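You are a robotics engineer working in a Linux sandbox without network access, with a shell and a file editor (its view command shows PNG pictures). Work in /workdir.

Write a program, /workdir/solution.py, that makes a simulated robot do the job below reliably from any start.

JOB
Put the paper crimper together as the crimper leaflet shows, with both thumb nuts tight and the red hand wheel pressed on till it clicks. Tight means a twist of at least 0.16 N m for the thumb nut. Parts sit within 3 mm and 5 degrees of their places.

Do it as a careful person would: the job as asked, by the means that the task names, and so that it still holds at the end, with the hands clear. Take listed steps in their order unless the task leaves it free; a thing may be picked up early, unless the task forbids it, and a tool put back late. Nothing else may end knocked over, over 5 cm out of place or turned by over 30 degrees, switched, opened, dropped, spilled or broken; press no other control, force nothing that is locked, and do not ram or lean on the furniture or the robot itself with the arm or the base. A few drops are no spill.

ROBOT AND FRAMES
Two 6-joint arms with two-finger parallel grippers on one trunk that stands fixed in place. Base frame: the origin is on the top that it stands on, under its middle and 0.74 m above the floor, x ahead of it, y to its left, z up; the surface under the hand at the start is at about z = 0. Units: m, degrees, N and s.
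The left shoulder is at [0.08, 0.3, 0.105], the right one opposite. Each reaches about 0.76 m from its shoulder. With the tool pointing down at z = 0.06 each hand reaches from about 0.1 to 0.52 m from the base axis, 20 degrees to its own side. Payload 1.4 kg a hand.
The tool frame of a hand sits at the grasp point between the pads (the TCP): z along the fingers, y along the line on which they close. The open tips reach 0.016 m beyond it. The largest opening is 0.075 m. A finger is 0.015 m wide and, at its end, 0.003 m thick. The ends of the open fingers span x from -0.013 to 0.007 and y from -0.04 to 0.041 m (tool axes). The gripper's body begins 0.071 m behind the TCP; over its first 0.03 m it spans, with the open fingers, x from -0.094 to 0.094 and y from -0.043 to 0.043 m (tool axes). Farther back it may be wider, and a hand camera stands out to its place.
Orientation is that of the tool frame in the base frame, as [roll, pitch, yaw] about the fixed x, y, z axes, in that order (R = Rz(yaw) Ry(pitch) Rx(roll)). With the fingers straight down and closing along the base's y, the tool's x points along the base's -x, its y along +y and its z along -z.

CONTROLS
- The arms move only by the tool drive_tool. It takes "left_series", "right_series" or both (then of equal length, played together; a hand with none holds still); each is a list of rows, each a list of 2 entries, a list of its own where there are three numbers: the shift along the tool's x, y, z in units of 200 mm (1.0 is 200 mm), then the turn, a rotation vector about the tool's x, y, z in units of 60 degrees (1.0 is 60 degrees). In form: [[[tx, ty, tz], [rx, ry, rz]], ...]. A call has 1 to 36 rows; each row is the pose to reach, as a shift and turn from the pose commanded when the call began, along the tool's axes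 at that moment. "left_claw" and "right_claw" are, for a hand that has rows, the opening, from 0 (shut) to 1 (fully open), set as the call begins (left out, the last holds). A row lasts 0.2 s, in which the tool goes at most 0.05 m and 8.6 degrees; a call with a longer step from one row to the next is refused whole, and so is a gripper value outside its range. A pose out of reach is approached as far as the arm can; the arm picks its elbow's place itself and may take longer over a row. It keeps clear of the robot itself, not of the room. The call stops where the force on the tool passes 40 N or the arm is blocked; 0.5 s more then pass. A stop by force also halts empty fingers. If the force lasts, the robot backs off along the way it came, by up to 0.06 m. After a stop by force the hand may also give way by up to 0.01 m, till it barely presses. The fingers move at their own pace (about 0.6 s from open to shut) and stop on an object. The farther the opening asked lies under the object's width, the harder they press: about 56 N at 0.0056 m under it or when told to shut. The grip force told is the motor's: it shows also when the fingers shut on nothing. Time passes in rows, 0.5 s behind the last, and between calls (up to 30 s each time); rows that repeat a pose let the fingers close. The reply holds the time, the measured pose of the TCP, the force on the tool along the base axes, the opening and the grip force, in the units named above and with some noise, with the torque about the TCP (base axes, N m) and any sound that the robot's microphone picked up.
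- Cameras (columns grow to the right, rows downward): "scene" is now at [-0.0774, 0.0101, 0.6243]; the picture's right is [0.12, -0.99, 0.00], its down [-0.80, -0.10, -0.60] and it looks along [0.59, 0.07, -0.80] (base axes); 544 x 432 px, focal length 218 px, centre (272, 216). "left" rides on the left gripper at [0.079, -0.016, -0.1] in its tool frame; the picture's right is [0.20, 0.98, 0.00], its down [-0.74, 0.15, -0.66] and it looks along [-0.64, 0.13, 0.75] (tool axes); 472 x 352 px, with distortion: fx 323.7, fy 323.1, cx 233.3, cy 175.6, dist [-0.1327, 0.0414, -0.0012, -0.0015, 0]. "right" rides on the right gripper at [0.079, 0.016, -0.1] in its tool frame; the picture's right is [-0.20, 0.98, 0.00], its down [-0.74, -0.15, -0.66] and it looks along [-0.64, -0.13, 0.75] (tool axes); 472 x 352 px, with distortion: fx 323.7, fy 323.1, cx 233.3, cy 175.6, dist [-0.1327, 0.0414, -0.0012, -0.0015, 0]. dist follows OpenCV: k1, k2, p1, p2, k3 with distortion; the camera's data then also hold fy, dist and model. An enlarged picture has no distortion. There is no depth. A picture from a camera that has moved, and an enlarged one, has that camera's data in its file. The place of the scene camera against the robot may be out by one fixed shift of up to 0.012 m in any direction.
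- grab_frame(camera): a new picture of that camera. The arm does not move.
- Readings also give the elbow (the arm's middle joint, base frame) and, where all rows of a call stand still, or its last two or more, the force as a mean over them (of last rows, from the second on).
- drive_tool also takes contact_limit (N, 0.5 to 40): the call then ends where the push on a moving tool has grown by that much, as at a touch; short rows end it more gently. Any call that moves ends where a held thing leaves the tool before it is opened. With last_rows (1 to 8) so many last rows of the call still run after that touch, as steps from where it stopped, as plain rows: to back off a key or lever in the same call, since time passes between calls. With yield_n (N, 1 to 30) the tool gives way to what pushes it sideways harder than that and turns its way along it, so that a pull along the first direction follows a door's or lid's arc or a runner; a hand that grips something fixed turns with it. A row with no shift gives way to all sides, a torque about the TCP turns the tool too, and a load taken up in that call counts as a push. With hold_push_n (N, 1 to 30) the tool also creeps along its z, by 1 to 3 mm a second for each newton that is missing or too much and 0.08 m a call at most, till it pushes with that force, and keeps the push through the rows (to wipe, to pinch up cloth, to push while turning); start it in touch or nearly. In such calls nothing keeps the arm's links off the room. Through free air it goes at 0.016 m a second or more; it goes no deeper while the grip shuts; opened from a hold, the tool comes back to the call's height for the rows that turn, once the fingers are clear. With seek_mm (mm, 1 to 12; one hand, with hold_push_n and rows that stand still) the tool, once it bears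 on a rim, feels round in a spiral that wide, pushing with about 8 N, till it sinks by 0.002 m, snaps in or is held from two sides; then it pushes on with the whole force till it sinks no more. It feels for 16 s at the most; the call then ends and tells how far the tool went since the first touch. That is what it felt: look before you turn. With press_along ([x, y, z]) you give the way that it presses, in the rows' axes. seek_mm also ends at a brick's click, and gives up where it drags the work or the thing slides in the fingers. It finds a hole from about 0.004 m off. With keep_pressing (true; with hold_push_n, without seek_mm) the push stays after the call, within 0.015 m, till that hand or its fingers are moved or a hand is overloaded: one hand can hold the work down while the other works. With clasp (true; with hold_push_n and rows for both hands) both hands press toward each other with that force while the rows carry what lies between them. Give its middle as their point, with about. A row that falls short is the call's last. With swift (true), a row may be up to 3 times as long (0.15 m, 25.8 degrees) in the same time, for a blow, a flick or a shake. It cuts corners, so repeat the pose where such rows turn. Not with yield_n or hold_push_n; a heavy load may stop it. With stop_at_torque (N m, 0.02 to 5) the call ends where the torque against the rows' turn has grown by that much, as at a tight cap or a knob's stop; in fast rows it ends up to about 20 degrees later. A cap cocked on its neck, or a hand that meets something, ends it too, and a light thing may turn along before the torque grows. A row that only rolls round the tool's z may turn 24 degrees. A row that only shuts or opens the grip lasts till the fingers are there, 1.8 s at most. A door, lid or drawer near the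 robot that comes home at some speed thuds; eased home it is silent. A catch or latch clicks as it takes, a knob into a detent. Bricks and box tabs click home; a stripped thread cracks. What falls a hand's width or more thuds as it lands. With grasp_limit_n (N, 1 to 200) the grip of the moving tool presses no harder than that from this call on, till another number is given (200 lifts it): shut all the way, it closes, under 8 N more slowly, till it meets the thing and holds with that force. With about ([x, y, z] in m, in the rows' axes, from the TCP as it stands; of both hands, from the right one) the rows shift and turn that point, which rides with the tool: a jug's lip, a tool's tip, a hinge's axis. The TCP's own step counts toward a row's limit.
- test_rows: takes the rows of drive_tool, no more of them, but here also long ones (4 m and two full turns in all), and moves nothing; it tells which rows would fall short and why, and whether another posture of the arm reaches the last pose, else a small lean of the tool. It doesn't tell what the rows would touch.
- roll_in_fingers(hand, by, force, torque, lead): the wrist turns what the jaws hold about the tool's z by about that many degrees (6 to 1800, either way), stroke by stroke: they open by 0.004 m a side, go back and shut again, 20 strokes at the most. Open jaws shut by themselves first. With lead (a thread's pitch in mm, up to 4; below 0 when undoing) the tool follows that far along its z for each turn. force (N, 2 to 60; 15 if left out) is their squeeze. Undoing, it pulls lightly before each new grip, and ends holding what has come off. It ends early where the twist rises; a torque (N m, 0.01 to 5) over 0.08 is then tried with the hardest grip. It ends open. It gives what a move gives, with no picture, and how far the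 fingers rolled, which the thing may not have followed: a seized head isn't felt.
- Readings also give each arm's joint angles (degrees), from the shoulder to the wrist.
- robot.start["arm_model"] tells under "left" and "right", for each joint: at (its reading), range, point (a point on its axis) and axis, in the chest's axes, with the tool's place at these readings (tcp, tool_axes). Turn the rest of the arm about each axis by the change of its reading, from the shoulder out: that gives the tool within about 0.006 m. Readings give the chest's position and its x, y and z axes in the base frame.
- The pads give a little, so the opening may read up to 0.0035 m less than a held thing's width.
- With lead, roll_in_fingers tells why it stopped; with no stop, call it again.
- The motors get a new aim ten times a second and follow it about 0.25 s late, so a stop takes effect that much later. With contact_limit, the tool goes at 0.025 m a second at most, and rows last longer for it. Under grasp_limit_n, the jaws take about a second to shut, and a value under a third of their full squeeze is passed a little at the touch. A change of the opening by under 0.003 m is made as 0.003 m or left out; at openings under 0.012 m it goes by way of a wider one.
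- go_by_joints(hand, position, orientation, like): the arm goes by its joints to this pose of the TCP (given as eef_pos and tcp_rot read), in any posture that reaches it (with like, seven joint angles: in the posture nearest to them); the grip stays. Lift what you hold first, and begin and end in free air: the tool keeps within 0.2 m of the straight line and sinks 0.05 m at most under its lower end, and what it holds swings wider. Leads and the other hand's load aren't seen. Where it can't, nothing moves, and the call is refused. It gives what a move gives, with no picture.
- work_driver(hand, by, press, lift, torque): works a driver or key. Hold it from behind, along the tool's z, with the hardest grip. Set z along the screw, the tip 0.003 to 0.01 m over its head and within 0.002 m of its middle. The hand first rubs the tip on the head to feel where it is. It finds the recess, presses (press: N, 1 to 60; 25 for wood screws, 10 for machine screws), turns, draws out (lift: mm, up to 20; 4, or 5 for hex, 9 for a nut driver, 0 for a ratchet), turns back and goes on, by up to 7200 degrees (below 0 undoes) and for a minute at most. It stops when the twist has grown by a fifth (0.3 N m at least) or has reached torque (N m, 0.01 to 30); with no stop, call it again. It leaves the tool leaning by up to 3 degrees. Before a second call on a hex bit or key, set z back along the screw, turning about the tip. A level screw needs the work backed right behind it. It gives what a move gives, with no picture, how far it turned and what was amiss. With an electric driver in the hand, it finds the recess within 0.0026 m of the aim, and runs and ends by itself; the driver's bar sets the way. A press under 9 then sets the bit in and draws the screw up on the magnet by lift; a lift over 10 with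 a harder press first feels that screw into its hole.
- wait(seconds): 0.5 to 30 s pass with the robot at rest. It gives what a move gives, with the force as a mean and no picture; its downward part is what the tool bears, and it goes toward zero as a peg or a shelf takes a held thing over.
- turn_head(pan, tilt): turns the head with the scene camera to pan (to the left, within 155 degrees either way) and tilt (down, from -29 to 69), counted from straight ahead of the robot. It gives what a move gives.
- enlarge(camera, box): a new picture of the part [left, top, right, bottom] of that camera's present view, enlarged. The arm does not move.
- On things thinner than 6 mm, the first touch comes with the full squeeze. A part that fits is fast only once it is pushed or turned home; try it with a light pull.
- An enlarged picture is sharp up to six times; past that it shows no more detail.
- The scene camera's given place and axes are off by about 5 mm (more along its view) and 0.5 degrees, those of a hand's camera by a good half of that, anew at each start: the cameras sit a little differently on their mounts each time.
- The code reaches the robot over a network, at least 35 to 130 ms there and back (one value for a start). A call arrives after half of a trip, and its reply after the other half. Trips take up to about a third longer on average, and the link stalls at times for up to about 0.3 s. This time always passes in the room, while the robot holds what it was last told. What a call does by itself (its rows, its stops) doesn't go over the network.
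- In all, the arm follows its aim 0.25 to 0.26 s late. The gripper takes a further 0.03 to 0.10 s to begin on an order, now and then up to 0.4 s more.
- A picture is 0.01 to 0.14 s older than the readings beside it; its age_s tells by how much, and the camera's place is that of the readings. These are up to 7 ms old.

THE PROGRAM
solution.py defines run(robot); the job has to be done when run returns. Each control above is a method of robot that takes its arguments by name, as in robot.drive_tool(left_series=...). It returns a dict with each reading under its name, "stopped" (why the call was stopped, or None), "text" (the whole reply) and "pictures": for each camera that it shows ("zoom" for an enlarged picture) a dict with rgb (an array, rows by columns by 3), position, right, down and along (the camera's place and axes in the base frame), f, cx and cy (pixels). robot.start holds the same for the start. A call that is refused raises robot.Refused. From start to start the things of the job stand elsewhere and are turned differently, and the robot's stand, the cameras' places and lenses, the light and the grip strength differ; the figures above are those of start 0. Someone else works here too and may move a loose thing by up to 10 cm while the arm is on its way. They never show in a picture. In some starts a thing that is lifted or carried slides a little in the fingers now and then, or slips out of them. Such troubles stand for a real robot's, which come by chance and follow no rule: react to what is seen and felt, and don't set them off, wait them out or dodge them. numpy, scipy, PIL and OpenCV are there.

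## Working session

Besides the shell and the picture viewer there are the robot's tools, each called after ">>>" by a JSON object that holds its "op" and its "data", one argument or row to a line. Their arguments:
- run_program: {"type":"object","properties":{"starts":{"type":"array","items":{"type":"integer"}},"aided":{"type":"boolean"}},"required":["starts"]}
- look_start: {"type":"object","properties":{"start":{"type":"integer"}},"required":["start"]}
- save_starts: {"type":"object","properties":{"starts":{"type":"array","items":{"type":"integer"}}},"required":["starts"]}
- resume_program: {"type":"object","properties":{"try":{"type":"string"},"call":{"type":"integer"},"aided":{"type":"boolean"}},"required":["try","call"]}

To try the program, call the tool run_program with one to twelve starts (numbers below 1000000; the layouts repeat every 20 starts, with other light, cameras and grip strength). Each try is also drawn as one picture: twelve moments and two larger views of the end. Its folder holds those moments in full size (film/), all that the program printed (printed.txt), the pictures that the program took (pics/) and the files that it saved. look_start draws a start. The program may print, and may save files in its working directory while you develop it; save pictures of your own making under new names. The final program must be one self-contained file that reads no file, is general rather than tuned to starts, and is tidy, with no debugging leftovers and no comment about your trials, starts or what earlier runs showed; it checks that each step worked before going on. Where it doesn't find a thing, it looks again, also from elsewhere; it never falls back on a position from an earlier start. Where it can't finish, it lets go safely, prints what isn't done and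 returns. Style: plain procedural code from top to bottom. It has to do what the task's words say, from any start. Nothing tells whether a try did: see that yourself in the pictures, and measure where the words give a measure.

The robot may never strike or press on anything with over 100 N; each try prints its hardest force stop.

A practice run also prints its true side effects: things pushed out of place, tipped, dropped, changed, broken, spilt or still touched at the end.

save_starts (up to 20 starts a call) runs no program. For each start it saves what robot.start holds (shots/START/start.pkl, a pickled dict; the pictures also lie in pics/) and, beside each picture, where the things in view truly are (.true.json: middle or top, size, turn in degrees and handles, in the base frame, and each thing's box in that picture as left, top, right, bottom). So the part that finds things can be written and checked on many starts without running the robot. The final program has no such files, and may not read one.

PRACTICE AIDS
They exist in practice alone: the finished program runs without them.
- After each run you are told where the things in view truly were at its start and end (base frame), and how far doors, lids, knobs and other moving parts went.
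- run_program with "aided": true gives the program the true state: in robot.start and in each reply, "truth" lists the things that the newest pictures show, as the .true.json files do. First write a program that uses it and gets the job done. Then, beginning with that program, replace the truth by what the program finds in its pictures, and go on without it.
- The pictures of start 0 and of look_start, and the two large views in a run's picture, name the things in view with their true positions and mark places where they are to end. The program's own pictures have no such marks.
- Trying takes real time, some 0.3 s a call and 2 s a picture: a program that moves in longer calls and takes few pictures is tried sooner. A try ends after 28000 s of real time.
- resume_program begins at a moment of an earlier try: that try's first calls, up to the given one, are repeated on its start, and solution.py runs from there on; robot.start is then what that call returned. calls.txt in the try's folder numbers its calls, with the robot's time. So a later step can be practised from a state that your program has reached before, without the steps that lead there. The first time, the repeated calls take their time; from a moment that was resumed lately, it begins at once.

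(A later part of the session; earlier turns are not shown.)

```bash
cd /workdir; cat src/40_kin.py src/50_arm.py src/55_look.py
```

```text
# ---------------------------------------------------------------- the arms' kinematics (angles in radians)

JOINTS = [0, 1, 3, 4, 5, 6]


def chain_of(start, name):
    model, chest = start["arm_model"][name], pose(start["chest position"], np.transpose(start["chest axes"]))
    at, limits, points, axes = (np.array(model[key], float)[JOINTS] for key in ("at", "range", "point", "axis"))
    u, _, v = np.linalg.svd(np.transpose(model["tool_axes"]))
    points, axes = carry(chest, points), unit(axes @ chest[:3, :3].T)
    wrist = points[5] + axes[5] * (axes[5] @ (points[4] - points[5]))
    return Record(at=at * DEG, limits=limits * DEG, points=points, axes=axes, wrist=wrist, tool=chest @ pose(model["tcp"], u @ v))


def forward(chain, q):
    """The tool's pose and the joints' axes and points at these joint angles."""
    T, axes, points = np.eye(4), [], []
    for axis, point, by in zip(chain.axes, chain.points, q - chain.at):
        axes.append(T[:3, :3] @ axis)
        points.append(carry(T, point))
        R = spin(axis * by)
        T = T @ pose(point - R @ point, R)
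    return T @ chain.tool, np.array(axes), np.array(points)


def tool_rates(chain, q):
    """Shift and turn of the tool for a unit turn of each joint."""
    T, axes, points = forward(chain, q)
    return np.vstack([np.cross(axes, T[:3, 3] - points).T, axes.T])


def swing(axis, a, b):
    return np.arctan2(np.linalg.det([axis, a, b]), a @ b - (a @ axis) * (b @ axis))


def joints_for(chain, T):
    """Joint angles that bring the tool to this pose, elbow up, or None where it is too far."""
    (a1, level, _, _, a5, a6), (p1, p2, p3, p4, _, _) = chain.axes, chain.points
    move = T @ inverse(chain.tool)
    q1 = swing(a1, chain.wrist - p1, carry(move, chain.wrist) - p1)
    back = spin(-q1 * a1)
    move = pose(p1 - back @ p1, back) @ move
    R = move[:3, :3]
    pitch = swing(level, np.cross(level, a6), np.cross(level, R @ a6))
    q5 = swing(a5, a6, spin(-pitch * level) @ R @ a6)
    q6 = swing(a6, a5, spin(-q5 * a5) @ spin(-pitch * level) @ R @ a5)
    reach = carry(move, chain.wrist) - spin(pitch * level) @ (chain.wrist - p4) - p2
    upper, fore = p3 - p2, p4 - p3
    bend = (reach @ reach - upper @ upper - fore @ fore) / (2 * np.linalg.norm(upper) * np.linalg.norm(fore))
    if abs(bend) > 1:
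        return None
    q3 = np.arccos(bend) - swing(level, upper, fore)
    q2 = swing(level, upper + spin(q3 * level) @ fore, reach)
    middle = chain.limits.mean(1)
    return (chain.at + [q1, q2, q3, pitch - q2 - q3, q5, q6] - middle + np.pi) % (2 * np.pi) - np.pi + middle


def leeway(chain, q):
    """Degrees to the nearest joint limit."""
    return -90 if q is None else min((q - chain.limits[:, 0]).min(), (chain.limits[:, 1] - q).min()) / DEG


# ---------------------------------------------------------------- where a hand truly is

FULL_OPENING = 75 * MM
PLAY = np.array([0.16, 0, 0, 0, 0.11, 0.08]) * DEG
FRICTION = np.array([0.62, 1.15, 0.9, 0.9, 0.85, 0.77]) * DEG
STIFFNESS = np.array([80, 80, 80, 10, 10, 10])
JERK = np.array([0.15, 0.25, 0.2, 0.15, 0.15, 0.15]) * DEG
WANDER = np.array([0.12, 0.1, 0.1, 0.15, 0.12, 0.15]) * DEG


def read_pose(reading, name):
    return pose(reading[name + "_eef_pos"], Rotation.from_euler("xyz", reading[name + "_tcp_rot"], degrees=True).as_matrix())


def make_arm(start, name):
    """The errors are those of the joints' zeros, of the arm's foot, of the tool and of the joints' passing give."""
    chain, T = chain_of(start, name), read_pose(start, name)
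    tool, q = frame(T), joints_for(chain, T)
    doubt = np.r_[np.array([0.5, 0.5, 0.6, 4, 1.5, 2]) * DEG, spread(15, 0.7), spread(2, 0.4), WANDER]
    arm = Record(name=name, side=1 if name == "left" else -1, chain=chain, tool=tool, q=q, command=T, play=np.zeros(6),
                 lead=np.array([-FRICTION, FRICTION]), errors=np.zeros(24), doubt=np.diag(doubt ** 2), opening=FULL_OPENING,
                 camera=frame(inverse(T) @ camera_pose(start["pictures"][name]), tool), held=None, touching=False,
                 snags=[], jaws=[frame(pose(s * FULL_OPENING / 2 * Y), tool) for s in SIDES])
    arm.things = list(zip(FINGERS + KNUCKLES, arm.jaws * 2)) + [(PALMS[arm.side], tool), (LENS, arm.camera)]
    return arm


def hand_at(arm, T, opening):
    jaws = [frame(T @ pose(s * opening / 2 * Y)) for s in SIDES]
    return list(zip(FINGERS + KNUCKLES, jaws * 2)) + [(PALMS[arm.side], frame(T)), (LENS, frame(T @ arm.camera.pose))]


def links(arm):
    """Rough shapes of the upper arm and the forearm."""
    _, axes, points = forward(arm.chain, arm.q)
    ways = [unit(points[j + 1] - points[j]) for j in (1, 2)]
    return [(LINK, frame(pose(points[j], np.c_[axes[j], np.cross(way, axes[j]), way]))) for j, way in zip((1, 2), ways)]


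def foot_error(arm):
    return own_step(pose(arm.chain.points[0]), arm.errors[6:12]) @ pose(-arm.chain.points[0])


def joint_error(arm):
    return arm.errors[:6] + arm.errors[18:] + arm.play


def true_pose(arm, q):
    return own_step(foot_error(arm) @ forward(arm.chain, q + joint_error(arm))[0], arm.errors[12:18])


def readings_for(arm, T):
    """The joint readings at which the tool truly has this pose."""
    q = joints_for(arm.chain, inverse(foot_error(arm)) @ T @ inverse(own_step(np.eye(4), arm.errors[12:18])))
    return None if q is None else q - joint_error(arm)


def learn_pose(arm, cover):
    """Kalman step on the arm's errors from the tool's pose as pictures have just corrected it, with its covariance."""
    seen, before = arm.tool.pose, arm.errors
    axes = np.kron(np.eye(2), seen[:3, :3])
    arm.doubt[18:, 18:] += arm.touching * np.diag(4 * WANDER) ** 2
    noise = 3 * axes @ cover[:6, :6] @ axes.T + np.diag(spread(0.08, 0.04) ** 2)
    for _ in range(3):
        T = true_pose(arm, arm.q)
        joints, foot = tool_rates(arm.chain, arm.q + joint_error(arm)), np.eye(6)
        foot[:3, 3:] = np.cross(np.eye(3), T[:3, 3] - arm.chain.points[0]).T
        rates = np.hstack([joints, foot, np.kron(np.eye(2), T[:3, :3]), joints])
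        gain = arm.doubt @ rates.T @ np.linalg.inv(rates @ arm.doubt @ rates.T + noise)
        arm.errors = before + gain @ (gap(T, seen) + rates @ (arm.errors - before))
    arm.doubt = arm.doubt - gain @ rates @ arm.doubt


def take_reading(arm, reading):
    q = joints_for(arm.chain, read_pose(reading, arm.name))
    kept = np.r_[np.ones(18), np.exp(-np.abs(q - arm.q) / (2 * DEG))]
    arm.errors = arm.errors * kept
    arm.doubt = arm.doubt * np.outer(kept, kept) + np.diag(np.r_[np.full(18, 1e-9), WANDER ** 2 * (1.1 - kept[18:] ** 2)])
    arm.play = np.clip(arm.play - (q - arm.q), -PLAY, PLAY)
    arm.q, arm.opening, arm.reading = q, reading[arm.name + "_grip_width"], read_pose(reading, arm.name)
    arm.tool.pose = true_pose(arm, q)
    for s, jaw in zip(SIDES, arm.jaws):
        jaw.pose = pose(s * arm.opening / 2 * Y)


# ---------------------------------------------------------------- moving against the joints' friction

def call(cell, control, **arguments):
    reply = getattr(cell.robot, control)(**arguments)
    if "left_eef_pos" in reply:
        for arm in cell.arms:
            take_reading(arm, reply)
    cell.clicked |= any(sound in reply.get("text", "") for sound in ("snap", "click"))
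    return reply


def rows_for(arm, aims):
    """Rows from the present command; a turn that passes half a circle goes on the same way round."""
    rows, last = [], np.zeros(3)
    for T in aims:
        shift, tilt = own_gap(arm.command, T).reshape(2, 3)
        last = min(tilt, tilt - 2 * np.pi * unit(tilt), key=lambda vector: np.linalg.norm(vector - last))
        rows.append([list(shift / 0.2), list(last / DEG / 60)])
    return {arm.name + "_series": rows}


def in_reach(cell, arm, aims):
    """Whether the robot would follow these commanded poses, which it doesn't where they come too near its body."""
    return "every row is in reach" in call(cell, "test_rows", **rows_for(arm, aims))["text"]


def restate(cell, arm):
    """A stop leaves the robot's command a little in doubt; a move by joints to the present pose sets it anew."""
    T = arm.command = arm.reading
    with suppress(cell.robot.Refused):
        call(cell, "go_by_joints", hand=arm.name, position=list(T[:3, 3]), like=list(np.insert(arm.q / DEG, 2, 0)),
             orientation=list(Rotation.from_matrix(T[:3, :3]).as_euler("xyz", degrees=True)))


def drive(cell, arm, aims, **options):
    """Sends the commanded poses as rows and keeps track of the command; tells whether all of them were played."""
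    for first in range(0, len(aims), 36):
        batch = aims[first:first + 36]
        if batch[-1] is not arm.command and not in_reach(cell, arm, batch):
            return False
        reply = call(cell, "drive_tool", **rows_for(arm, batch), **options)
        arm.command = batch[-1]
        if reply["stopped"] or "out of reach" in reply["text"]:
            restate(cell, arm)
            return False
    return True


def follow(cell, arm, path, pause=0, **options):
    """After so many still rows, leads the joints through the readings, each ahead by its friction, and then slackens."""
    q, lead, way = arm.q, arm.lead.mean(0), np.zeros(6)
    aims = [q + lead] * pause
    for target in path:
        way = np.where(np.abs(target - q) > 0.02 * DEG, np.sign(target - q), way)
        q, lead = target, arm.lead.mean(0) + way * (arm.lead[1] - arm.lead[0]) / 2
        aims.append(q + lead)
    aims += [q + lead] * 3 + [q + arm.lead.mean(0)]
    poses = [arm.command]
    for aim in aims:
        step = gap(poses[-1], forward(arm.chain, within_limits(arm, aim, 0.4))[0])
        length = max(np.linalg.norm(step[:3]) / 0.045, np.linalg.norm(step[3:]) / (8 * DEG))
        count = int(length / (3 if options.get("swift") else 1)) + 1
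        poses += [stepped(poses[-1], step * (k + 1) / count) for k in range(count)]
    done = drive(cell, arm, poses[1:], **options)
    if done and not arm.touching:
        short = np.clip(q - arm.q, -0.6 * DEG, 0.6 * DEG) * (way != 0)
        arm.lead += short * np.where(np.outer([-1, 1], way) > 0, 0.6, 0.25)
        arm.lead = np.clip(arm.lead, np.array([-FRICTION, FRICTION]) - DEG, np.array([-FRICTION, FRICTION]) + DEG)
    return done


def between(arm, q0, q1, pace):
    """Readings from q0 to q1 that start and end softly, at about pace metres a row."""
    length = max(np.abs(q1 - q0).max() * 0.22, np.linalg.norm(gap(true_pose(arm, q0), true_pose(arm, q1))[:3]))
    count = int(1.4 * length / pace) + 1
    return [q0 + (q1 - q0) * (0.5 - 0.5 * np.cos(np.pi * (k + 1) / count)) for k in range(count)]


def slide(cell, arm, T, pace=0.008, **options):
    """Moves the tool in a straight line."""
    start = true_pose(arm, arm.q)
    step = gap(start, T)
    count = int(max(np.linalg.norm(step[:3]), 0.15 * np.linalg.norm(step[3:])) / pace) + 1
    path = [readings_for(arm, stepped(start, step * (k + 1) / count)) for k in range(count)]
    return follow(cell, arm, [within_limits(arm, q) for q in path if q is not None] or [arm.q], **options)


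def within_limits(arm, q, margin=2):
    return np.clip(q, arm.chain.limits[:, 0] + margin * DEG, arm.chain.limits[:, 1] - margin * DEG)


def key_rates(arm, key):
    """How a frame that rides on the tool moves, along its own axes, for a unit turn of each joint."""
    T, rates = true_pose(arm, arm.q), tool_rates(arm.chain, arm.q + joint_error(arm))
    rates[:3] += np.cross(rates[3:].T, T[:3, :3] @ key[:3, 3]).T
    return np.kron(np.eye(2), (T @ key)[:3, :3].T) @ rates


def nudge(cell, arm, key, miss, tolerance):
    """Takes out a small miss with as few joints as will do, since each joint that moves jerks a little."""
    rates, miss, choices = key_rates(arm, key) / tolerance[:, None], miss / tolerance, []
    for bits in range(1, 64):
        used = (bits >> np.arange(6)) % 2 == 1
        A = rates * used
        by = np.linalg.solve(A.T @ A + np.eye(6) / (4 * DEG) ** 2, A.T @ miss)
        choices.append((((miss - A @ by) ** 2).sum() + 0.5 * ((A * JERK) ** 2).sum(), bits, by))
    return follow(cell, arm, [within_limits(arm, arm.q + min(choices)[2])])


def settle(cell, arm, key, goal, tolerance, tries=6):
    """Nudges till, going by the joints' readings, the key frame is at the goal."""
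    for _ in range(tries):
        miss = own_gap(true_pose(arm, arm.q) @ key, goal)
        if (np.abs(miss) < tolerance).all() or not nudge(cell, arm, key, miss, tolerance):
            break


def lean(cell, arm, force):
    """Tenses the joints' springs till the tool, where something holds it, bears on that with this force."""
    q0 = joints_for(arm.chain, arm.command)
    q1 = arm.q + arm.lead.mean(0) + tool_rates(arm.chain, arm.q)[:3].T @ force / STIFFNESS
    return drive(cell, arm, [forward(arm.chain, q0 + (q1 - q0) * min(1, k / 6))[0] for k in range(1, 9)])


def claw(arm, opening):
    return {arm.name + "_claw": float(np.clip(opening / FULL_OPENING, 0, 1))}


def set_opening(cell, arm, opening):
    drive(cell, arm, [arm.command] * 3, **claw(arm, opening))


# ---------------------------------------------------------------- looking

def bare_mat_colour(cell, view, guess):
    """The colour of the places where the mat should show, or the guess if they are few."""
    uv, camera = plane_grid(*[np.arange(10, size, 20) for size in view.size], 0).reshape(-1, 3)[:, :2], world(view.frame)
    rays = carry(camera, np.c_[(uv - view.centre) / view.f, np.ones(len(uv))])
    points = on_ray(camera[:3, 3], rays, (MAT_TOP + 1) * MM)
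    colours = sample(view.chroma, uv[None])[0]
    bare = (rays[:, 2] < camera[2, 3]) & (depth_outside(points, [(MAT, cell.board)]) < 2 * MM)
    bare &= ~hidden(points, camera[:3, 3], surroundings(cell) + view.robot) & (np.abs(colours - cell.mat_colour)[:, 0] < 0.16)
    return np.median(colours[bare], axis=0) if bare.mean() > 0.06 else guess


def mat_colour_in(view, guess):
    """The cutting mat's colour: the cluster of pixels next to the guess, or the guess if too little mat shows."""
    colours, found = view.chroma[::3, ::3].reshape(-1, 3), np.array(guess)
    for _ in range(4):
        near = (np.abs(colours - found) < [0.07, 0.12, 0.6]).all(1)
        if near.mean() < 0.04:
            return np.array(guess)
        found = np.median(colours[near], axis=0)
    return found if (np.abs(found - guess) < [0.1, 0.13, 1]).all() else np.array(guess)


def photo(cell, arm=None, points=None):
    """A view from a hand's camera, or else the scene camera, enlarged so far as still to show the points."""
    name, node = (arm.name, arm.camera) if arm else ("scene", cell.eye)
    lens = cell.lenses[name]
    middle, half = lens.size / 2, lens.size / 2
    if points is not None:
        uv = pixels(lens, carry(inverse(world(node)), points))
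        half = lens.size / 2 * np.clip(((uv.max(0) - uv.min(0)) / lens.size).max(), 1 / 6, 1)
        middle = np.clip((uv.max(0) + uv.min(0)) / 2, half, lens.size - half)
    corners = [int(round(v)) for v in np.r_[middle - half, middle + half]]
    picture = call(cell, "enlarge", camera=name, box=corners)["pictures"]["zoom"]
    robot = [thing for other in cell.arms for thing in (other.things[:-1] if other is arm else other.things + links(other))]
    view = make_view(picture, node, cell.mat_colour, robot)
    lens.mat_colour = mat_colour_in(view, bare_mat_colour(cell, view, lens.mat_colour) if points is None else lens.mat_colour)
    sort_colours(view, lens.mat_colour)
    return view


def around(point, radius):
    return np.asarray(point) + radius * np.vstack([np.eye(3), -np.eye(3)])


def find_board(cell, picture):
    """Finds the board in the scene camera's picture and corrects that camera's pose by it."""
    view = make_view(picture, cell.eye, (0, 0, 0))
    grid = plane_grid(np.arange(50, 650, 4), np.arange(-600, 600, 4), MAT_TOP) * MM
    colours = sample(view.chroma, project(view, grid)).reshape(-1, 3)
    red, _, light = (colours - np.median(colours, axis=0)).T
    greener = colours[(red > -0.45) & (red < -0.15) & (light > -1)]
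    if len(greener) < 1000:
        return False
    cell.mat_colour = np.median(greener, axis=0)
    sort_colours(view, cell.mat_colour)
    green, best = 1 - 2 * sample(view.tints[WARM], project(view, grid)), (-np.inf,)
    for yaw in range(-24, 25, 3):
        local = plane_grid(*[np.arange(-80, 81) * 4 * MM] * 2, 0) @ turn(Z, yaw)
        outside = np.maximum(np.abs(local[..., 0] - 32 * MM) - 125 * MM, np.abs(local[..., 1]) - 274 * MM)
        score = cv2.filter2D(green, -1, np.float32(np.where(outside < 0, 1, 0) - 2 * ((outside > 0) & (outside < 0.02))))
        best = max(best, (score.max(), yaw, tuple(grid.reshape(-1, 3)[score.argmax()] * [1, 1, 0])))
    cell.board.pose = pose(best[2], turn(Z, best[1]))
    for lens in cell.lenses.values():
        lens.mat_colour = cell.mat_colour
    views = [photo(cell, None, carry(cell.board.pose, form.edges[:, :3] * 1.25)) for form in (MAT, STAND)]
    fit(views, cell.fixture[:2], cell.fixture, [(cell.board, sliding(8, 3))], rough=True)
    for size in (1, 0.3):
        fit(views, cell.fixture, cell.fixture, [(cell.eye, size * spread(8, 0.6))])
    cell.stand.pose, cell.stand.parent = cell.board.pose, None
    return min(support(views, [thing], cell.fixture)[0] for thing in cell.fixture[:2]) > 0.52


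def surroundings(cell):
    return cell.fixture + [part.thing for part in cell.parts if part.known]


def learn_mount(cell, arm):
    """Corrects the hand camera's place on its mount by the open fingers."""
    views = [photo(cell, arm), photo(cell, arm, box(-25, 8, -48, 48, -12, 18) @ arm.tool.pose[:3, :3].T + arm.tool.pose[:3, 3])]
    for view in views:
        view.tints[DARK] = ramp(np.percentile(view.chroma[..., 2], 75) - view.chroma[..., 2], 0.2, 0.5)
    fit(views, arm.things[:2], [], [(arm.camera, spread(3, 0.3))], rough=True)
    return min(support(views, [thing], [])[0] for thing in arm.things[:2]) > 0.5


def locate_hand(cell, arm):
    """Finds the hand's true pose from the stand and the board, however far off the arm's readings are."""
    views, others = [photo(cell, arm)], surroundings(cell)
    fit(views, cell.fixture[:2], others, [(arm.tool, spread(10, 2.8))], rough=True)
    cover = fit(views, cell.fixture, others, [(arm.tool, spread(2.5, 0.7))])
    share, count = support(views, cell.fixture[:1], others)
    if share > 0.6 and count > 60:
        learn_pose(arm, cover)
    arm.tool.pose = true_pose(arm, arm.q)
    return share > 0.6 and count > 60


def make_cell(robot):
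    start, board = robot.start, frame(np.eye(4))
    stand = frame(np.eye(4), board)
    lenses = {name: Record(f=p["f"], centre=np.array([p["cx"], p["cy"]]), size=np.array(p["rgb"].shape[1::-1]))
              for name, p in start["pictures"].items()}
    return Record(robot=robot, board=board, stand=stand, eye=frame(camera_pose(start["pictures"]["scene"])), lenses=lenses,
                  clicked=False, parts=make_parts(), arms=[make_arm(start, name) for name in ("left", "right")],
                  fixture=[(STAND, stand), (MAT, board), (STUDS, stand), (RAILS, board), (PEGS, board)],
                  room=[(RISERS, board), (CHOCKS, board), (BOARD, board), (TABLE, board), (LEAFLET, board),
                        (TRUNK, frame(np.eye(4)))])
```

```bash
cd /workdir; cat src/60_find.py src/65_plan.py
```

```text
# ---------------------------------------------------------------- finding the loose parts

SURE, LIKELY = 0.82, 0.7
WORK_AREA = plane_grid(np.arange(-200, 168, 2.5), np.arange(-380, 381, 2.5), 20) * MM


def resting(part, axes, place):
    """The part with these axes, lying on the level surface at this place."""
    return pose(place - (part.form.corners @ axes[2]).min() * Z, axes)


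def likely_places(cell, view, part, bearers):
    """Places on the table or the bearers where the view shows a patch of the part's material that nothing accounts for."""
    grid, eye = carry(cell.board.pose, WORK_AREA), world(view.frame)[:3, 3]
    others = [thing for thing in surroundings(cell) + view.robot if not any(thing is bearer for bearer in bearers)]
    uv = project(view, grid)
    tint = sample(view.tints[part.form.tint], uv) * in_view(view, uv)
    covered = np.zeros(tint.shape, np.uint8)
    covered[tint > 0.05] = hidden(on_ray(eye, grid[tint > 0.05], 11 * MM), eye, others)
    tint *= 1 - cv2.dilate(covered, np.ones((3, 3)))
    width = 0.25 * np.sort(np.ptp(part.form.corners, axis=0))[1] / (2.5 * MM)
    patch = cv2.GaussianBlur(tint, (0, 0), width) - 0.7 * cv2.GaussianBlur(tint, (0, 0), 3 * width)
    places = []
    for _ in range(12):
        if patch.max() > 0.12:
            peak = grid.reshape(-1, 3)[patch.argmax()]
            patch[np.linalg.norm(grid - peak, axis=2) < max(0.02, 0.5 * part.radius)] = 0
            ray = on_ray(eye, peak, np.arange(120, -2, -1)[:, None] * MM)
            place = ray[np.argmax(depth_outside(ray, bearers + [(BOARD, cell.board), (TABLE, cell.board)]) < 0.7 * MM)]
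            if not bearers or place[2] > (MAT_TOP + 2) * MM:
                places.append(place)
    return places


def likely_poses(view, part, place, rest):
    """Poses of that rest near the place, with how well the outline of each fits the part's material; best first."""
    eye, found = world(view.frame)[:3, 3], []
    width = max(1.8 * MM * view.f / np.linalg.norm(place - eye), 1.5)
    tint = cv2.GaussianBlur(view.tints[part.form.tint], (0, 0), width / 2)
    reach = max(0.012, 0.45 * part.radius)
    shifts = plane_grid(*[np.arange(-reach, reach, 2 * MM)] * 2, 0).reshape(-1, 3)
    for yaw in np.arange(0, 1 if abs(rest[2] @ part.round_about) > 0.9 else 360, min(12, 0.4 / part.radius)):
        T = resting(part, turn(Z, yaw) @ rest, place)
        T[:3, 3] = on_ray(eye, place, T[2, 3])
        line = outline(view, (part.form, frame(T)), [])
        k = np.flatnonzero(line.rim)
        k = k[::len(k) // 90 + 1]
        if len(k) > 10:
            uv = line.uv[k] + (project(view, T[:3, 3] + shifts) - project(view, T[:3, 3]))[:, None]
            score = (sample(tint, uv - width * line.normal[k]) - sample(tint, uv + width * line.normal[k])).mean(1)
            found.append((score.max(), shifted(T, shifts[score.argmax()])))
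    return sorted(found, key=lambda item: -item[0])


def looseness(part, shift, tilt):
    """A part's spread. A turn about its own axis shows only on the lobed wheel; for the others it is left out."""
    return spread(shift, np.where(part.round_about, 7 if part.form is WHEEL else 1e-4, tilt))


def set_down(cell, part, eye):
    """Shifts the part a little along the line of sight, so that it bears on what is under it; tells whether it then does."""
    way, things = unit(part.frame.pose[:3, 3] - eye), obstacles(cell, part)
    shifts = np.arange(-12, 8.1, 1) * MM
    gaps = np.array([distance([(part.form, frame(shifted(part.frame.pose, by * way)))], things) for by in shifts])
    best = np.argmin((shifts / 5) ** 2 + gaps ** 2)
    part.frame.pose = shifted(part.frame.pose, shifts[best] * way)
    return abs(gaps[best]) < 2.5 * MM


def best_pose(view, part, place, others):
    """Fits the most likely distinct poses of each rest and leaves the part at the best one; returns its support."""
    best = (0, part.frame.pose)
    for k, rest in enumerate(part.rests):
        tried = []
        for _, T in likely_poses(view, part, place, rest):
            if len(tried) < 3 and not any(np.abs(gap(T @ S, old)[3:]).max() < 20 * DEG for old in tried for S in part.twins):
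                tried.append(T)
                level = frame(pose(T[:3, 3]))
                flat = (level, spread(4, (0.2, 0.2, 0.01 if abs(rest[2] @ part.round_about) > 0.9 else 7)))
                part.frame.pose, part.frame.parent = pose(axes=T[:3, :3]), level
                for free, doubt in ((flat, 0), ((part.frame, looseness(part, 3, 7)), 0.06)):
                    fit([view], [part.thing], others, [free], rounds=(12, 8, 5, 3))
                    part.frame.pose, part.frame.parent = world(part.frame), None
                    share, count = support([view], [part.thing], others)
                    score = share * min(count / 50, 1) - 0.03 * (k > 0) - doubt
                    best = max(best, (score, part.frame.pose), key=lambda item: item[0])
    part.frame.pose = best[1]
    return best[0]


def face_by_bore(view, wheel, others):
    """The wheel's outline is the same either way round; its bore faces the camera only if a spot shows in its middle."""
    T, eye = wheel.frame.pose, world(view.frame)[:3, 3]
    facing = T[:3, 1] @ unit(eye - T[:3, 3])
    toward, away = [T, T @ pose(axes=turn(Z, 180))][::1 if facing > 0 else -1]
    circles = np.array([carry(toward, axle(radius, 10, 10)[:32]) for radius in (1.5, 3, 6, 8)])
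    uv, others = project(view, circles), [thing for thing in others + view.robot if thing is not wheel.thing]
    if abs(facing) > 0.3 and in_view(view, uv).all() and not hidden(circles[2], eye, others).any():
        light = sample(view.chroma[..., 2], uv)
        contrast = np.abs(light - np.median(light[2:]))
        wheel.frame.pose = toward if contrast[:2].mean() > contrast[2:].mean() + 0.08 else away


def close_up(cell, arm, part, T):
    return photo(cell, arm, around(T[:3, 3], 1.4 * part.radius + 0.01))


def guesses(cell, view, part):
    """The likeliest poses of the part in a wide view, each with its place on the ground: on the table, then on the stand."""
    built = [other.thing for other in cell.parts if other.placed and other.form.tint != part.form.tint]
    for bearers in ([], cell.fixture[:1] + built):
        found = []
        for place in likely_places(cell, view, part, bearers):
            poses = [item for rest in part.rests for item in likely_poses(view, part, place, rest) if item[0] > 0.15]
            found += [(*max(poses, key=lambda item: item[0]), place[2])] if poses else []
        for _, T, height in sorted(found, key=lambda item: -item[0])[:3]:
            yield T, on_ray(world(view.frame)[:3, 3], T[:3, 3], height)


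def search(cell, part, view, arm=None, least=SURE):
    """Looks for the part in a wide view, then in enlarged ones; it is known if more than the least of its outline shows."""
    part.known = False
    others, found = surroundings(cell), None
    for T, place in guesses(cell, view, part):
        close = close_up(cell, arm, part, T)
        score = best_pose(close, part, place, others)
        if score > least and set_down(cell, part, world(view.frame)[:3, 3]):
            least, found = score, (part.frame.pose, close)
        if least > 0.88:
            break
    if found:
        part.frame.pose, part.known = found[0], True
        if part.form is WHEEL:
            part.frame.pose = max(found[0], found[0] @ pose(axes=turn(Z, 180)), key=lambda T: T[1, 1])
            face_by_bore(found[1], part, others)
    return part.known


def shows_at(cell, part, T):
    """Whether the scene camera shows the part at about this pose, where it then is taken to be."""
    view, others, part.frame.pose = close_up(cell, None, part, T), surroundings(cell), T
    fit([view], [part.thing], others, [(part.frame, looseness(part, 0.5, 1))])
    share, count = support([view], [part.thing], others)
    part.known = share > SURE and count > 40
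    return part.known


def overview(cell):
    return photo(cell, None, carry(cell.board.pose, WORK_AREA.reshape(-1, 3)))


def survey(cell):
    """Brings the poses of the stand and the loose parts up to date; returns a close view of the stand."""
    wide = overview(cell)
    for shift, yaw in ((10, 5), (45, 10), (20, 15)):
        if support([wide], cell.fixture[:1], surroundings(cell))[0] < 0.6:
            fit([wide], cell.fixture[:1], [], [(cell.stand, sliding(shift, yaw))], rough=True)
    close = photo(cell, None, carry(cell.stand.pose, STAND.corners * 1.2))
    fit([wide, close], cell.fixture, surroundings(cell), [(cell.board, sliding(1, 0.3)), (cell.stand, sliding(2, 1.5))])
    for part in cell.parts:
        if part.known and not part.placed:
            before, (share, count) = part.frame.pose, support([wide], [part.thing], surroundings(cell))
            if share < 0.6 and count > 15 and not search(cell, part, wide):
                part.frame.pose, part.known = before, True
    return close


def scan(cell, parts, least=SURE):
    """Searches the scene camera's view for those of the parts that are missing."""
    missing = [part for part in parts if not part.known]
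    wide = missing and overview(cell)
    for part in missing:
        search(cell, part, wide, None, least)


# ---------------------------------------------------------------- planning grips

HOVER, GAP = 40 * MM, 4 * MM
DESCENT = -(HOVER + 8 * MM) * Z


def obstacles(cell, without=None):
    return cell.room + [thing for thing in surroundings(cell) if without is None or thing is not without.thing]


def hand_clearance(arm, T, opening, things):
    """The gap round the fingers, or round the bulky rest of the hand less a margin for its rough shape."""
    hand = hand_at(arm, T, opening)
    return min(distance(hand[:2], things), distance(hand[2:], things) - 4 * MM)


def make_route(poses, pitches, fine, doubt=0):
    """Poses that a part is to pass; fine work needs a good view, and doubt (mm) widens the margins.

    The ways found to hold the part there are remembered.
    """
    return Record(poses=poses, pitches=pitches, fine=fine, doubt=doubt, reached={}, cleared={})


def lift_route(T, doubt=0):
    return make_route([shifted(T, share * HOVER * Z) for share in (0, 0.35, 1)], (-52, 15, 65), False, doubt)


def seat_of(cell, step, height=0.0):
    """The part's pose at this height before its seat."""
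    return cell.stand.pose @ pose(step.seat - height * step.way) @ step.twin


def route_of(cell, step):
    """The part's way to its seat; a nut is also turned there, both ways."""
    poses = [seat_of(cell, step, height) for height in (0, step.entry / 2, step.entry + GAP, step.entry + 0.02)]
    turns = (25, -70) if step.name == "thumb nut" else ()
    return make_route(poses + [poses[0] @ pose(axes=turn(Z, by)) for by in turns], step.pitches, True)


def hold_cost(arm, route, hold, pitch):
    """How awkward it is to follow the route with the tool at this pose on the part.

    A hand that leans far back toward the robot sees little of the stand, and hides it from the scene camera.
    """
    T, slack = route.poses[0] @ hold, 90
    if route.fine and T[0, 2] > 0.72 or any(is_close(T, snag, 60, 14) for snag in arm.snags):
        return np.inf
    for P in route.poses:
        slack = min(slack, leeway(arm.chain, readings_for(arm, P @ hold)))
        if slack < 3 + 2 * route.doubt:
            return np.inf
    return ((max(0, 15 - slack) / 6) ** 2 + (T[2, 1] / 0.25) ** 2 + ((pitch - route.pitches[1]) / (18 if route.fine else 33)) ** 2
            + 4 * np.linalg.norm(T[:3, 3] - arm.chain.points[0]))


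def reached(arm, part, grip, route):
    """The part's twins, cheapest first, with which the arm follows the route in this grip."""
    if (arm.name, id(grip)) not in route.reached:
        up = route.poses[0][2] @ part.twins @ grip.pose
        pitches = np.arctan2(-up[:, 0], -up[:, 2]) / DEG
        fitting = (np.abs(up[:, 1]) < 0.7) & (pitches > route.pitches[0] - 1) & (pitches < route.pitches[2] + 1)
        ways = [(hold_cost(arm, route, S @ grip.pose, pitch), S) for S, pitch in zip(part.twins[fitting], pitches[fitting])]
        route.reached[arm.name, id(grip)] = sorted([way for way in ways if way[0] < np.inf], key=lambda way: way[0])
    return route.reached[arm.name, id(grip)]


def is_blind(arm, route, hold, things):
    """Whether something stands between the hand's camera and a lying part."""
    T = route.poses[0]
    return not route.fine and hidden(T[None, :3, 3], (T @ hold @ arm.camera.pose)[:3, 3], things)[0]


def cleared(arm, part, grip, route, things):
    """The first of those twins, with the widest opening, at which the hand touches nothing."""
    ways = (Record(cost=cost + extra + 5 * is_blind(arm, route, S @ grip.pose, things), twin=S, opening=grip.width + spare)
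            for cost, S in reached(arm, part, grip, route) for extra, spare in enumerate((0.016, 0.011, 0.007))
            if all(hand_clearance(arm, T @ S @ grip.pose, grip.width + spare, things) > (1 + route.doubt) * MM
                   for T in route.poses))
    if (arm.name, id(grip)) not in route.cleared:
        route.cleared[arm.name, id(grip)] = next(ways, None)
    return route.cleared[arm.name, id(grip)]


def plan(cell, part, start, goal):
    """The best arm and grip to take the part on the start route and lay it down on the goal route, or None."""
    things, options, best = obstacles(cell, part), [], None
    routes = sorted([start, goal], key=lambda route: np.ptp(route.pitches))
    for arm in cell.arms:
        for grip in part.grips:
            if all(route.cleared.get((arm.name, id(grip)), True) and reached(arm, part, grip, route) for route in routes):
                options.append((grip.cost + sum(reached(arm, part, grip, route)[0][0] for route in routes), arm, grip))
    for least, arm, grip in sorted(options, key=lambda option: option[0]):
        if best and least >= best.cost:
            break
        take = cleared(arm, part, grip, start, things)
        put = take and cleared(arm, part, grip, goal, things)
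        if put and (not best or grip.cost + take.cost + put.cost < best.cost):
            best = Record(cost=grip.cost + take.cost + put.cost, part=part, arm=arm, grip=grip, take=take, put=put,
                          start=start.poses[0], goal=goal.poses[0])
    return best


def free_spots(cell, part):
    """Open places on the mat or the table that the scene camera sees, the handiest first."""
    things, spots = obstacles(cell, part), []
    disc = np.vstack([prism(ring(radius, sides=24), 13, 13)[:24] for radius in range(0, int(min(part.radius / MM, 28)) + 7, 4)])
    for place in carry(cell.board.pose, plane_grid(np.arange(-170, 131, 20), np.arange(-240, 241, 20), 0).reshape(-1, 3) * MM):
        points = place + disc
        on_mat = depth_outside(points * [1, 1, 0.2], [(BOARD, cell.board)]) < 0
        if on_mat.all() == on_mat.any() and depth_outside(points, things).min() > 0:
            if not hidden(points, cell.eye.pose[:3, 3], things).any():
                room = min(depth_outside(place + (disc - disc.mean(0)) * 2 + 0.03 * Z, things).min(), 0.01)
                cost = 0.2 * (not on_mat.any()) + abs(place[1]) + abs(place[0] - 0.3) - 10 * room
                spots.append((cost, place + on_mat.any() * MAT_TOP * MM * Z))
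    chosen = []
    for _, place in sorted(spots, key=lambda spot: spot[0]):
        if all(np.linalg.norm(place - other) > 0.06 for other in chosen):
            chosen.append(place)
    return chosen[:14]


def stages_of(cell, part, rests):
    """For each free spot, rest and heading, routes to lay the part down by: level, or so little tilted that it rights itself."""
    things, stages = obstacles(cell, part), []
    for place, rest, yaw in product(free_spots(cell, part), rests, range(0, 360, 30)):
        poses = [resting(part, turn(Z, yaw) @ turn(X, tilt) @ rest, place) for tilt in part.tilts]
        if distance([(part.form, frame(shifted(poses[0], 4 * MM * Z)))], things) > 3 * MM:
            stages.append([lift_route(T, 1.5) for T in poses])
    return stages


def first_move(cell, part, start, goal, stages):
    """The first move on the way to the goal by one of each list of stages, or None."""
    if not stages:
        return plan(cell, part, start, goal)
    found = []
    for rank, routes in enumerate(stages[0]):
        way = next(filter(None, (plan(cell, part, start, route) for route in routes)), None)
        onward = way and first_move(cell, part, routes[0], goal, stages[1:])
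        if onward:
            way.cost += onward.cost + 0.01 * rank
            found.append(way)
        if len(found) >= 12 / len(stages) ** 3:
            break
    return min(found, key=lambda way: way.cost, default=None)


def choose(cell, step, parts):
    """The best move for one of these like parts: straight to the seat, or else to a handier pose on the table."""
    step.twin = np.eye(4)
    for part in parts:
        if has_entered(cell, step, part):
            goal = route_of(cell, step)
            part.frame.pose = min((part.frame.pose @ S for S in part.twins), key=lambda T: np.abs(gap(T, goal.poses[0])).sum())
            way = plan(cell, part, goal, goal)
            return way and Record(**dict(vars(way), start=part.frame.pose, direct=True))
    for count in range(3):
        ways = []
        for part in parts:
            stages = [stages_of(cell, part, rests) for rests in (part.rests[1:2], part.rests[:2])[2 - count:]]
            ways.append(first_move(cell, part, lift_route(part.frame.pose), route_of(cell, step), stages))
        if any(ways):
            return Record(**vars(min(filter(None, ways), key=lambda way: way.cost)), direct=count == 0)
    return None


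# ---------------------------------------------------------------- travelling

def other_arm(cell, arm):
    return next(other for other in cell.arms if other is not arm)


def way_clearance(cell, arm, path):
    """The gap round the hand and what it holds at each of the readings."""
    things = obstacles(cell, arm.held) + other_arm(cell, arm).things
    for q in path:
        T = true_pose(arm, q)
        load = [(arm.held.form, frame(T @ arm.held.frame.pose))] if arm.held else []
        yield distance(hand_at(arm, T, arm.opening) + load, things)


def arch(arm, q0, q1, height, pace):
    """Readings from q0 to q1, with the shoulder raised on the way so far as to keep the tool at this height."""
    path, span = [], np.abs(q1 - q0).max() + 1e-9
    for q in between(arm, q0, q1, pace):
        place, share = true_pose(arm, q)[:3, 3], np.abs(q - q0).max() / span
        rise = max(height - place[2], 0) * min(1, 4 * share, 4 * (1 - share))
        path.append(within_limits(arm, q - np.eye(6)[1] * rise / max(np.linalg.norm((place - arm.chain.points[0])[:2]), 0.2)))
    return path


def clear_path(cell, arm, goal, onward):
    """The readings of the lowest way to the goal that keeps clear, up, across and down, or None.

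    The arm must also be able to go on from there by the onward shift.
    """
    start, end, last = true_pose(arm, arm.q), readings_for(arm, goal), readings_for(arm, shifted(goal, onward))
    if end is None or last is None:
        return None
    ends = [arm.q, within_limits(arm, end)]
    needed, best = [min(room, 0.015) - 2 * MM for room in way_clearance(cell, arm, ends)], (-0.008, None)
    for height in (0, 0.08, 0.11, 0.14, 0.17, 0.2, 0.24):
        legs = [[readings_for(arm, shifted(T, rise * Z)) for rise in np.arange(height - T[2, 3], 0, -0.015)[::-1]]
                for T in (start, goal)]
        up, down = ([q] + [within_limits(arm, p) for p in leg if p is not None] for q, leg in zip(ends, legs))
        fine, path = (up[1:] + arch(arm, up[-1], down[-1], height, pace) + down[-2::-1] for pace in (0.015, 0.032))
        places = np.array([true_pose(arm, q)[:3, 3] for q in fine])
        limit = np.minimum(0.015, np.min([n + 0.15 * np.linalg.norm(places - T[:3, 3], axis=1)
                                          for n, T in zip(needed, (start, goal))], axis=0))
        worst = min(room - least for room, least in zip(way_clearance(cell, arm, fine), limit))
        aims = [forward(arm.chain, q)[0] for q in path[::-1 - len(path) // 35][::-1] + [within_limits(arm, last)]]
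        if worst > best[0] and in_reach(cell, arm, aims):
            best = (worst, path)
        if best[0] >= 0:
            break
    return best[1]


def travel(cell, arm, goal, onward=0, **options):
    """Takes the tool to the goal; tells whether it got there, and remembers a goal that the arm can't get to."""
    path = clear_path(cell, arm, goal, onward)
    arrived = bool(path) and follow(cell, arm, path, **options) and is_close(arm.tool.pose, goal, 20, 8)
    arm.snags += [goal] * (not arrived)
    return arrived


def forget_snags(cell):
    for arm in cell.arms:
        arm.snags = []


def park(cell, arm):
    goal = pose((0.28, 0.42 * arm.side, 0.15), hand_axes(25 * arm.side, 15))
    for _ in range(3):
        if is_close(arm.tool.pose, goal, 40, 20) or travel(cell, arm, goal):
            break
        slide(cell, arm, shifted(arm.tool.pose, 0.03 * Z))
```

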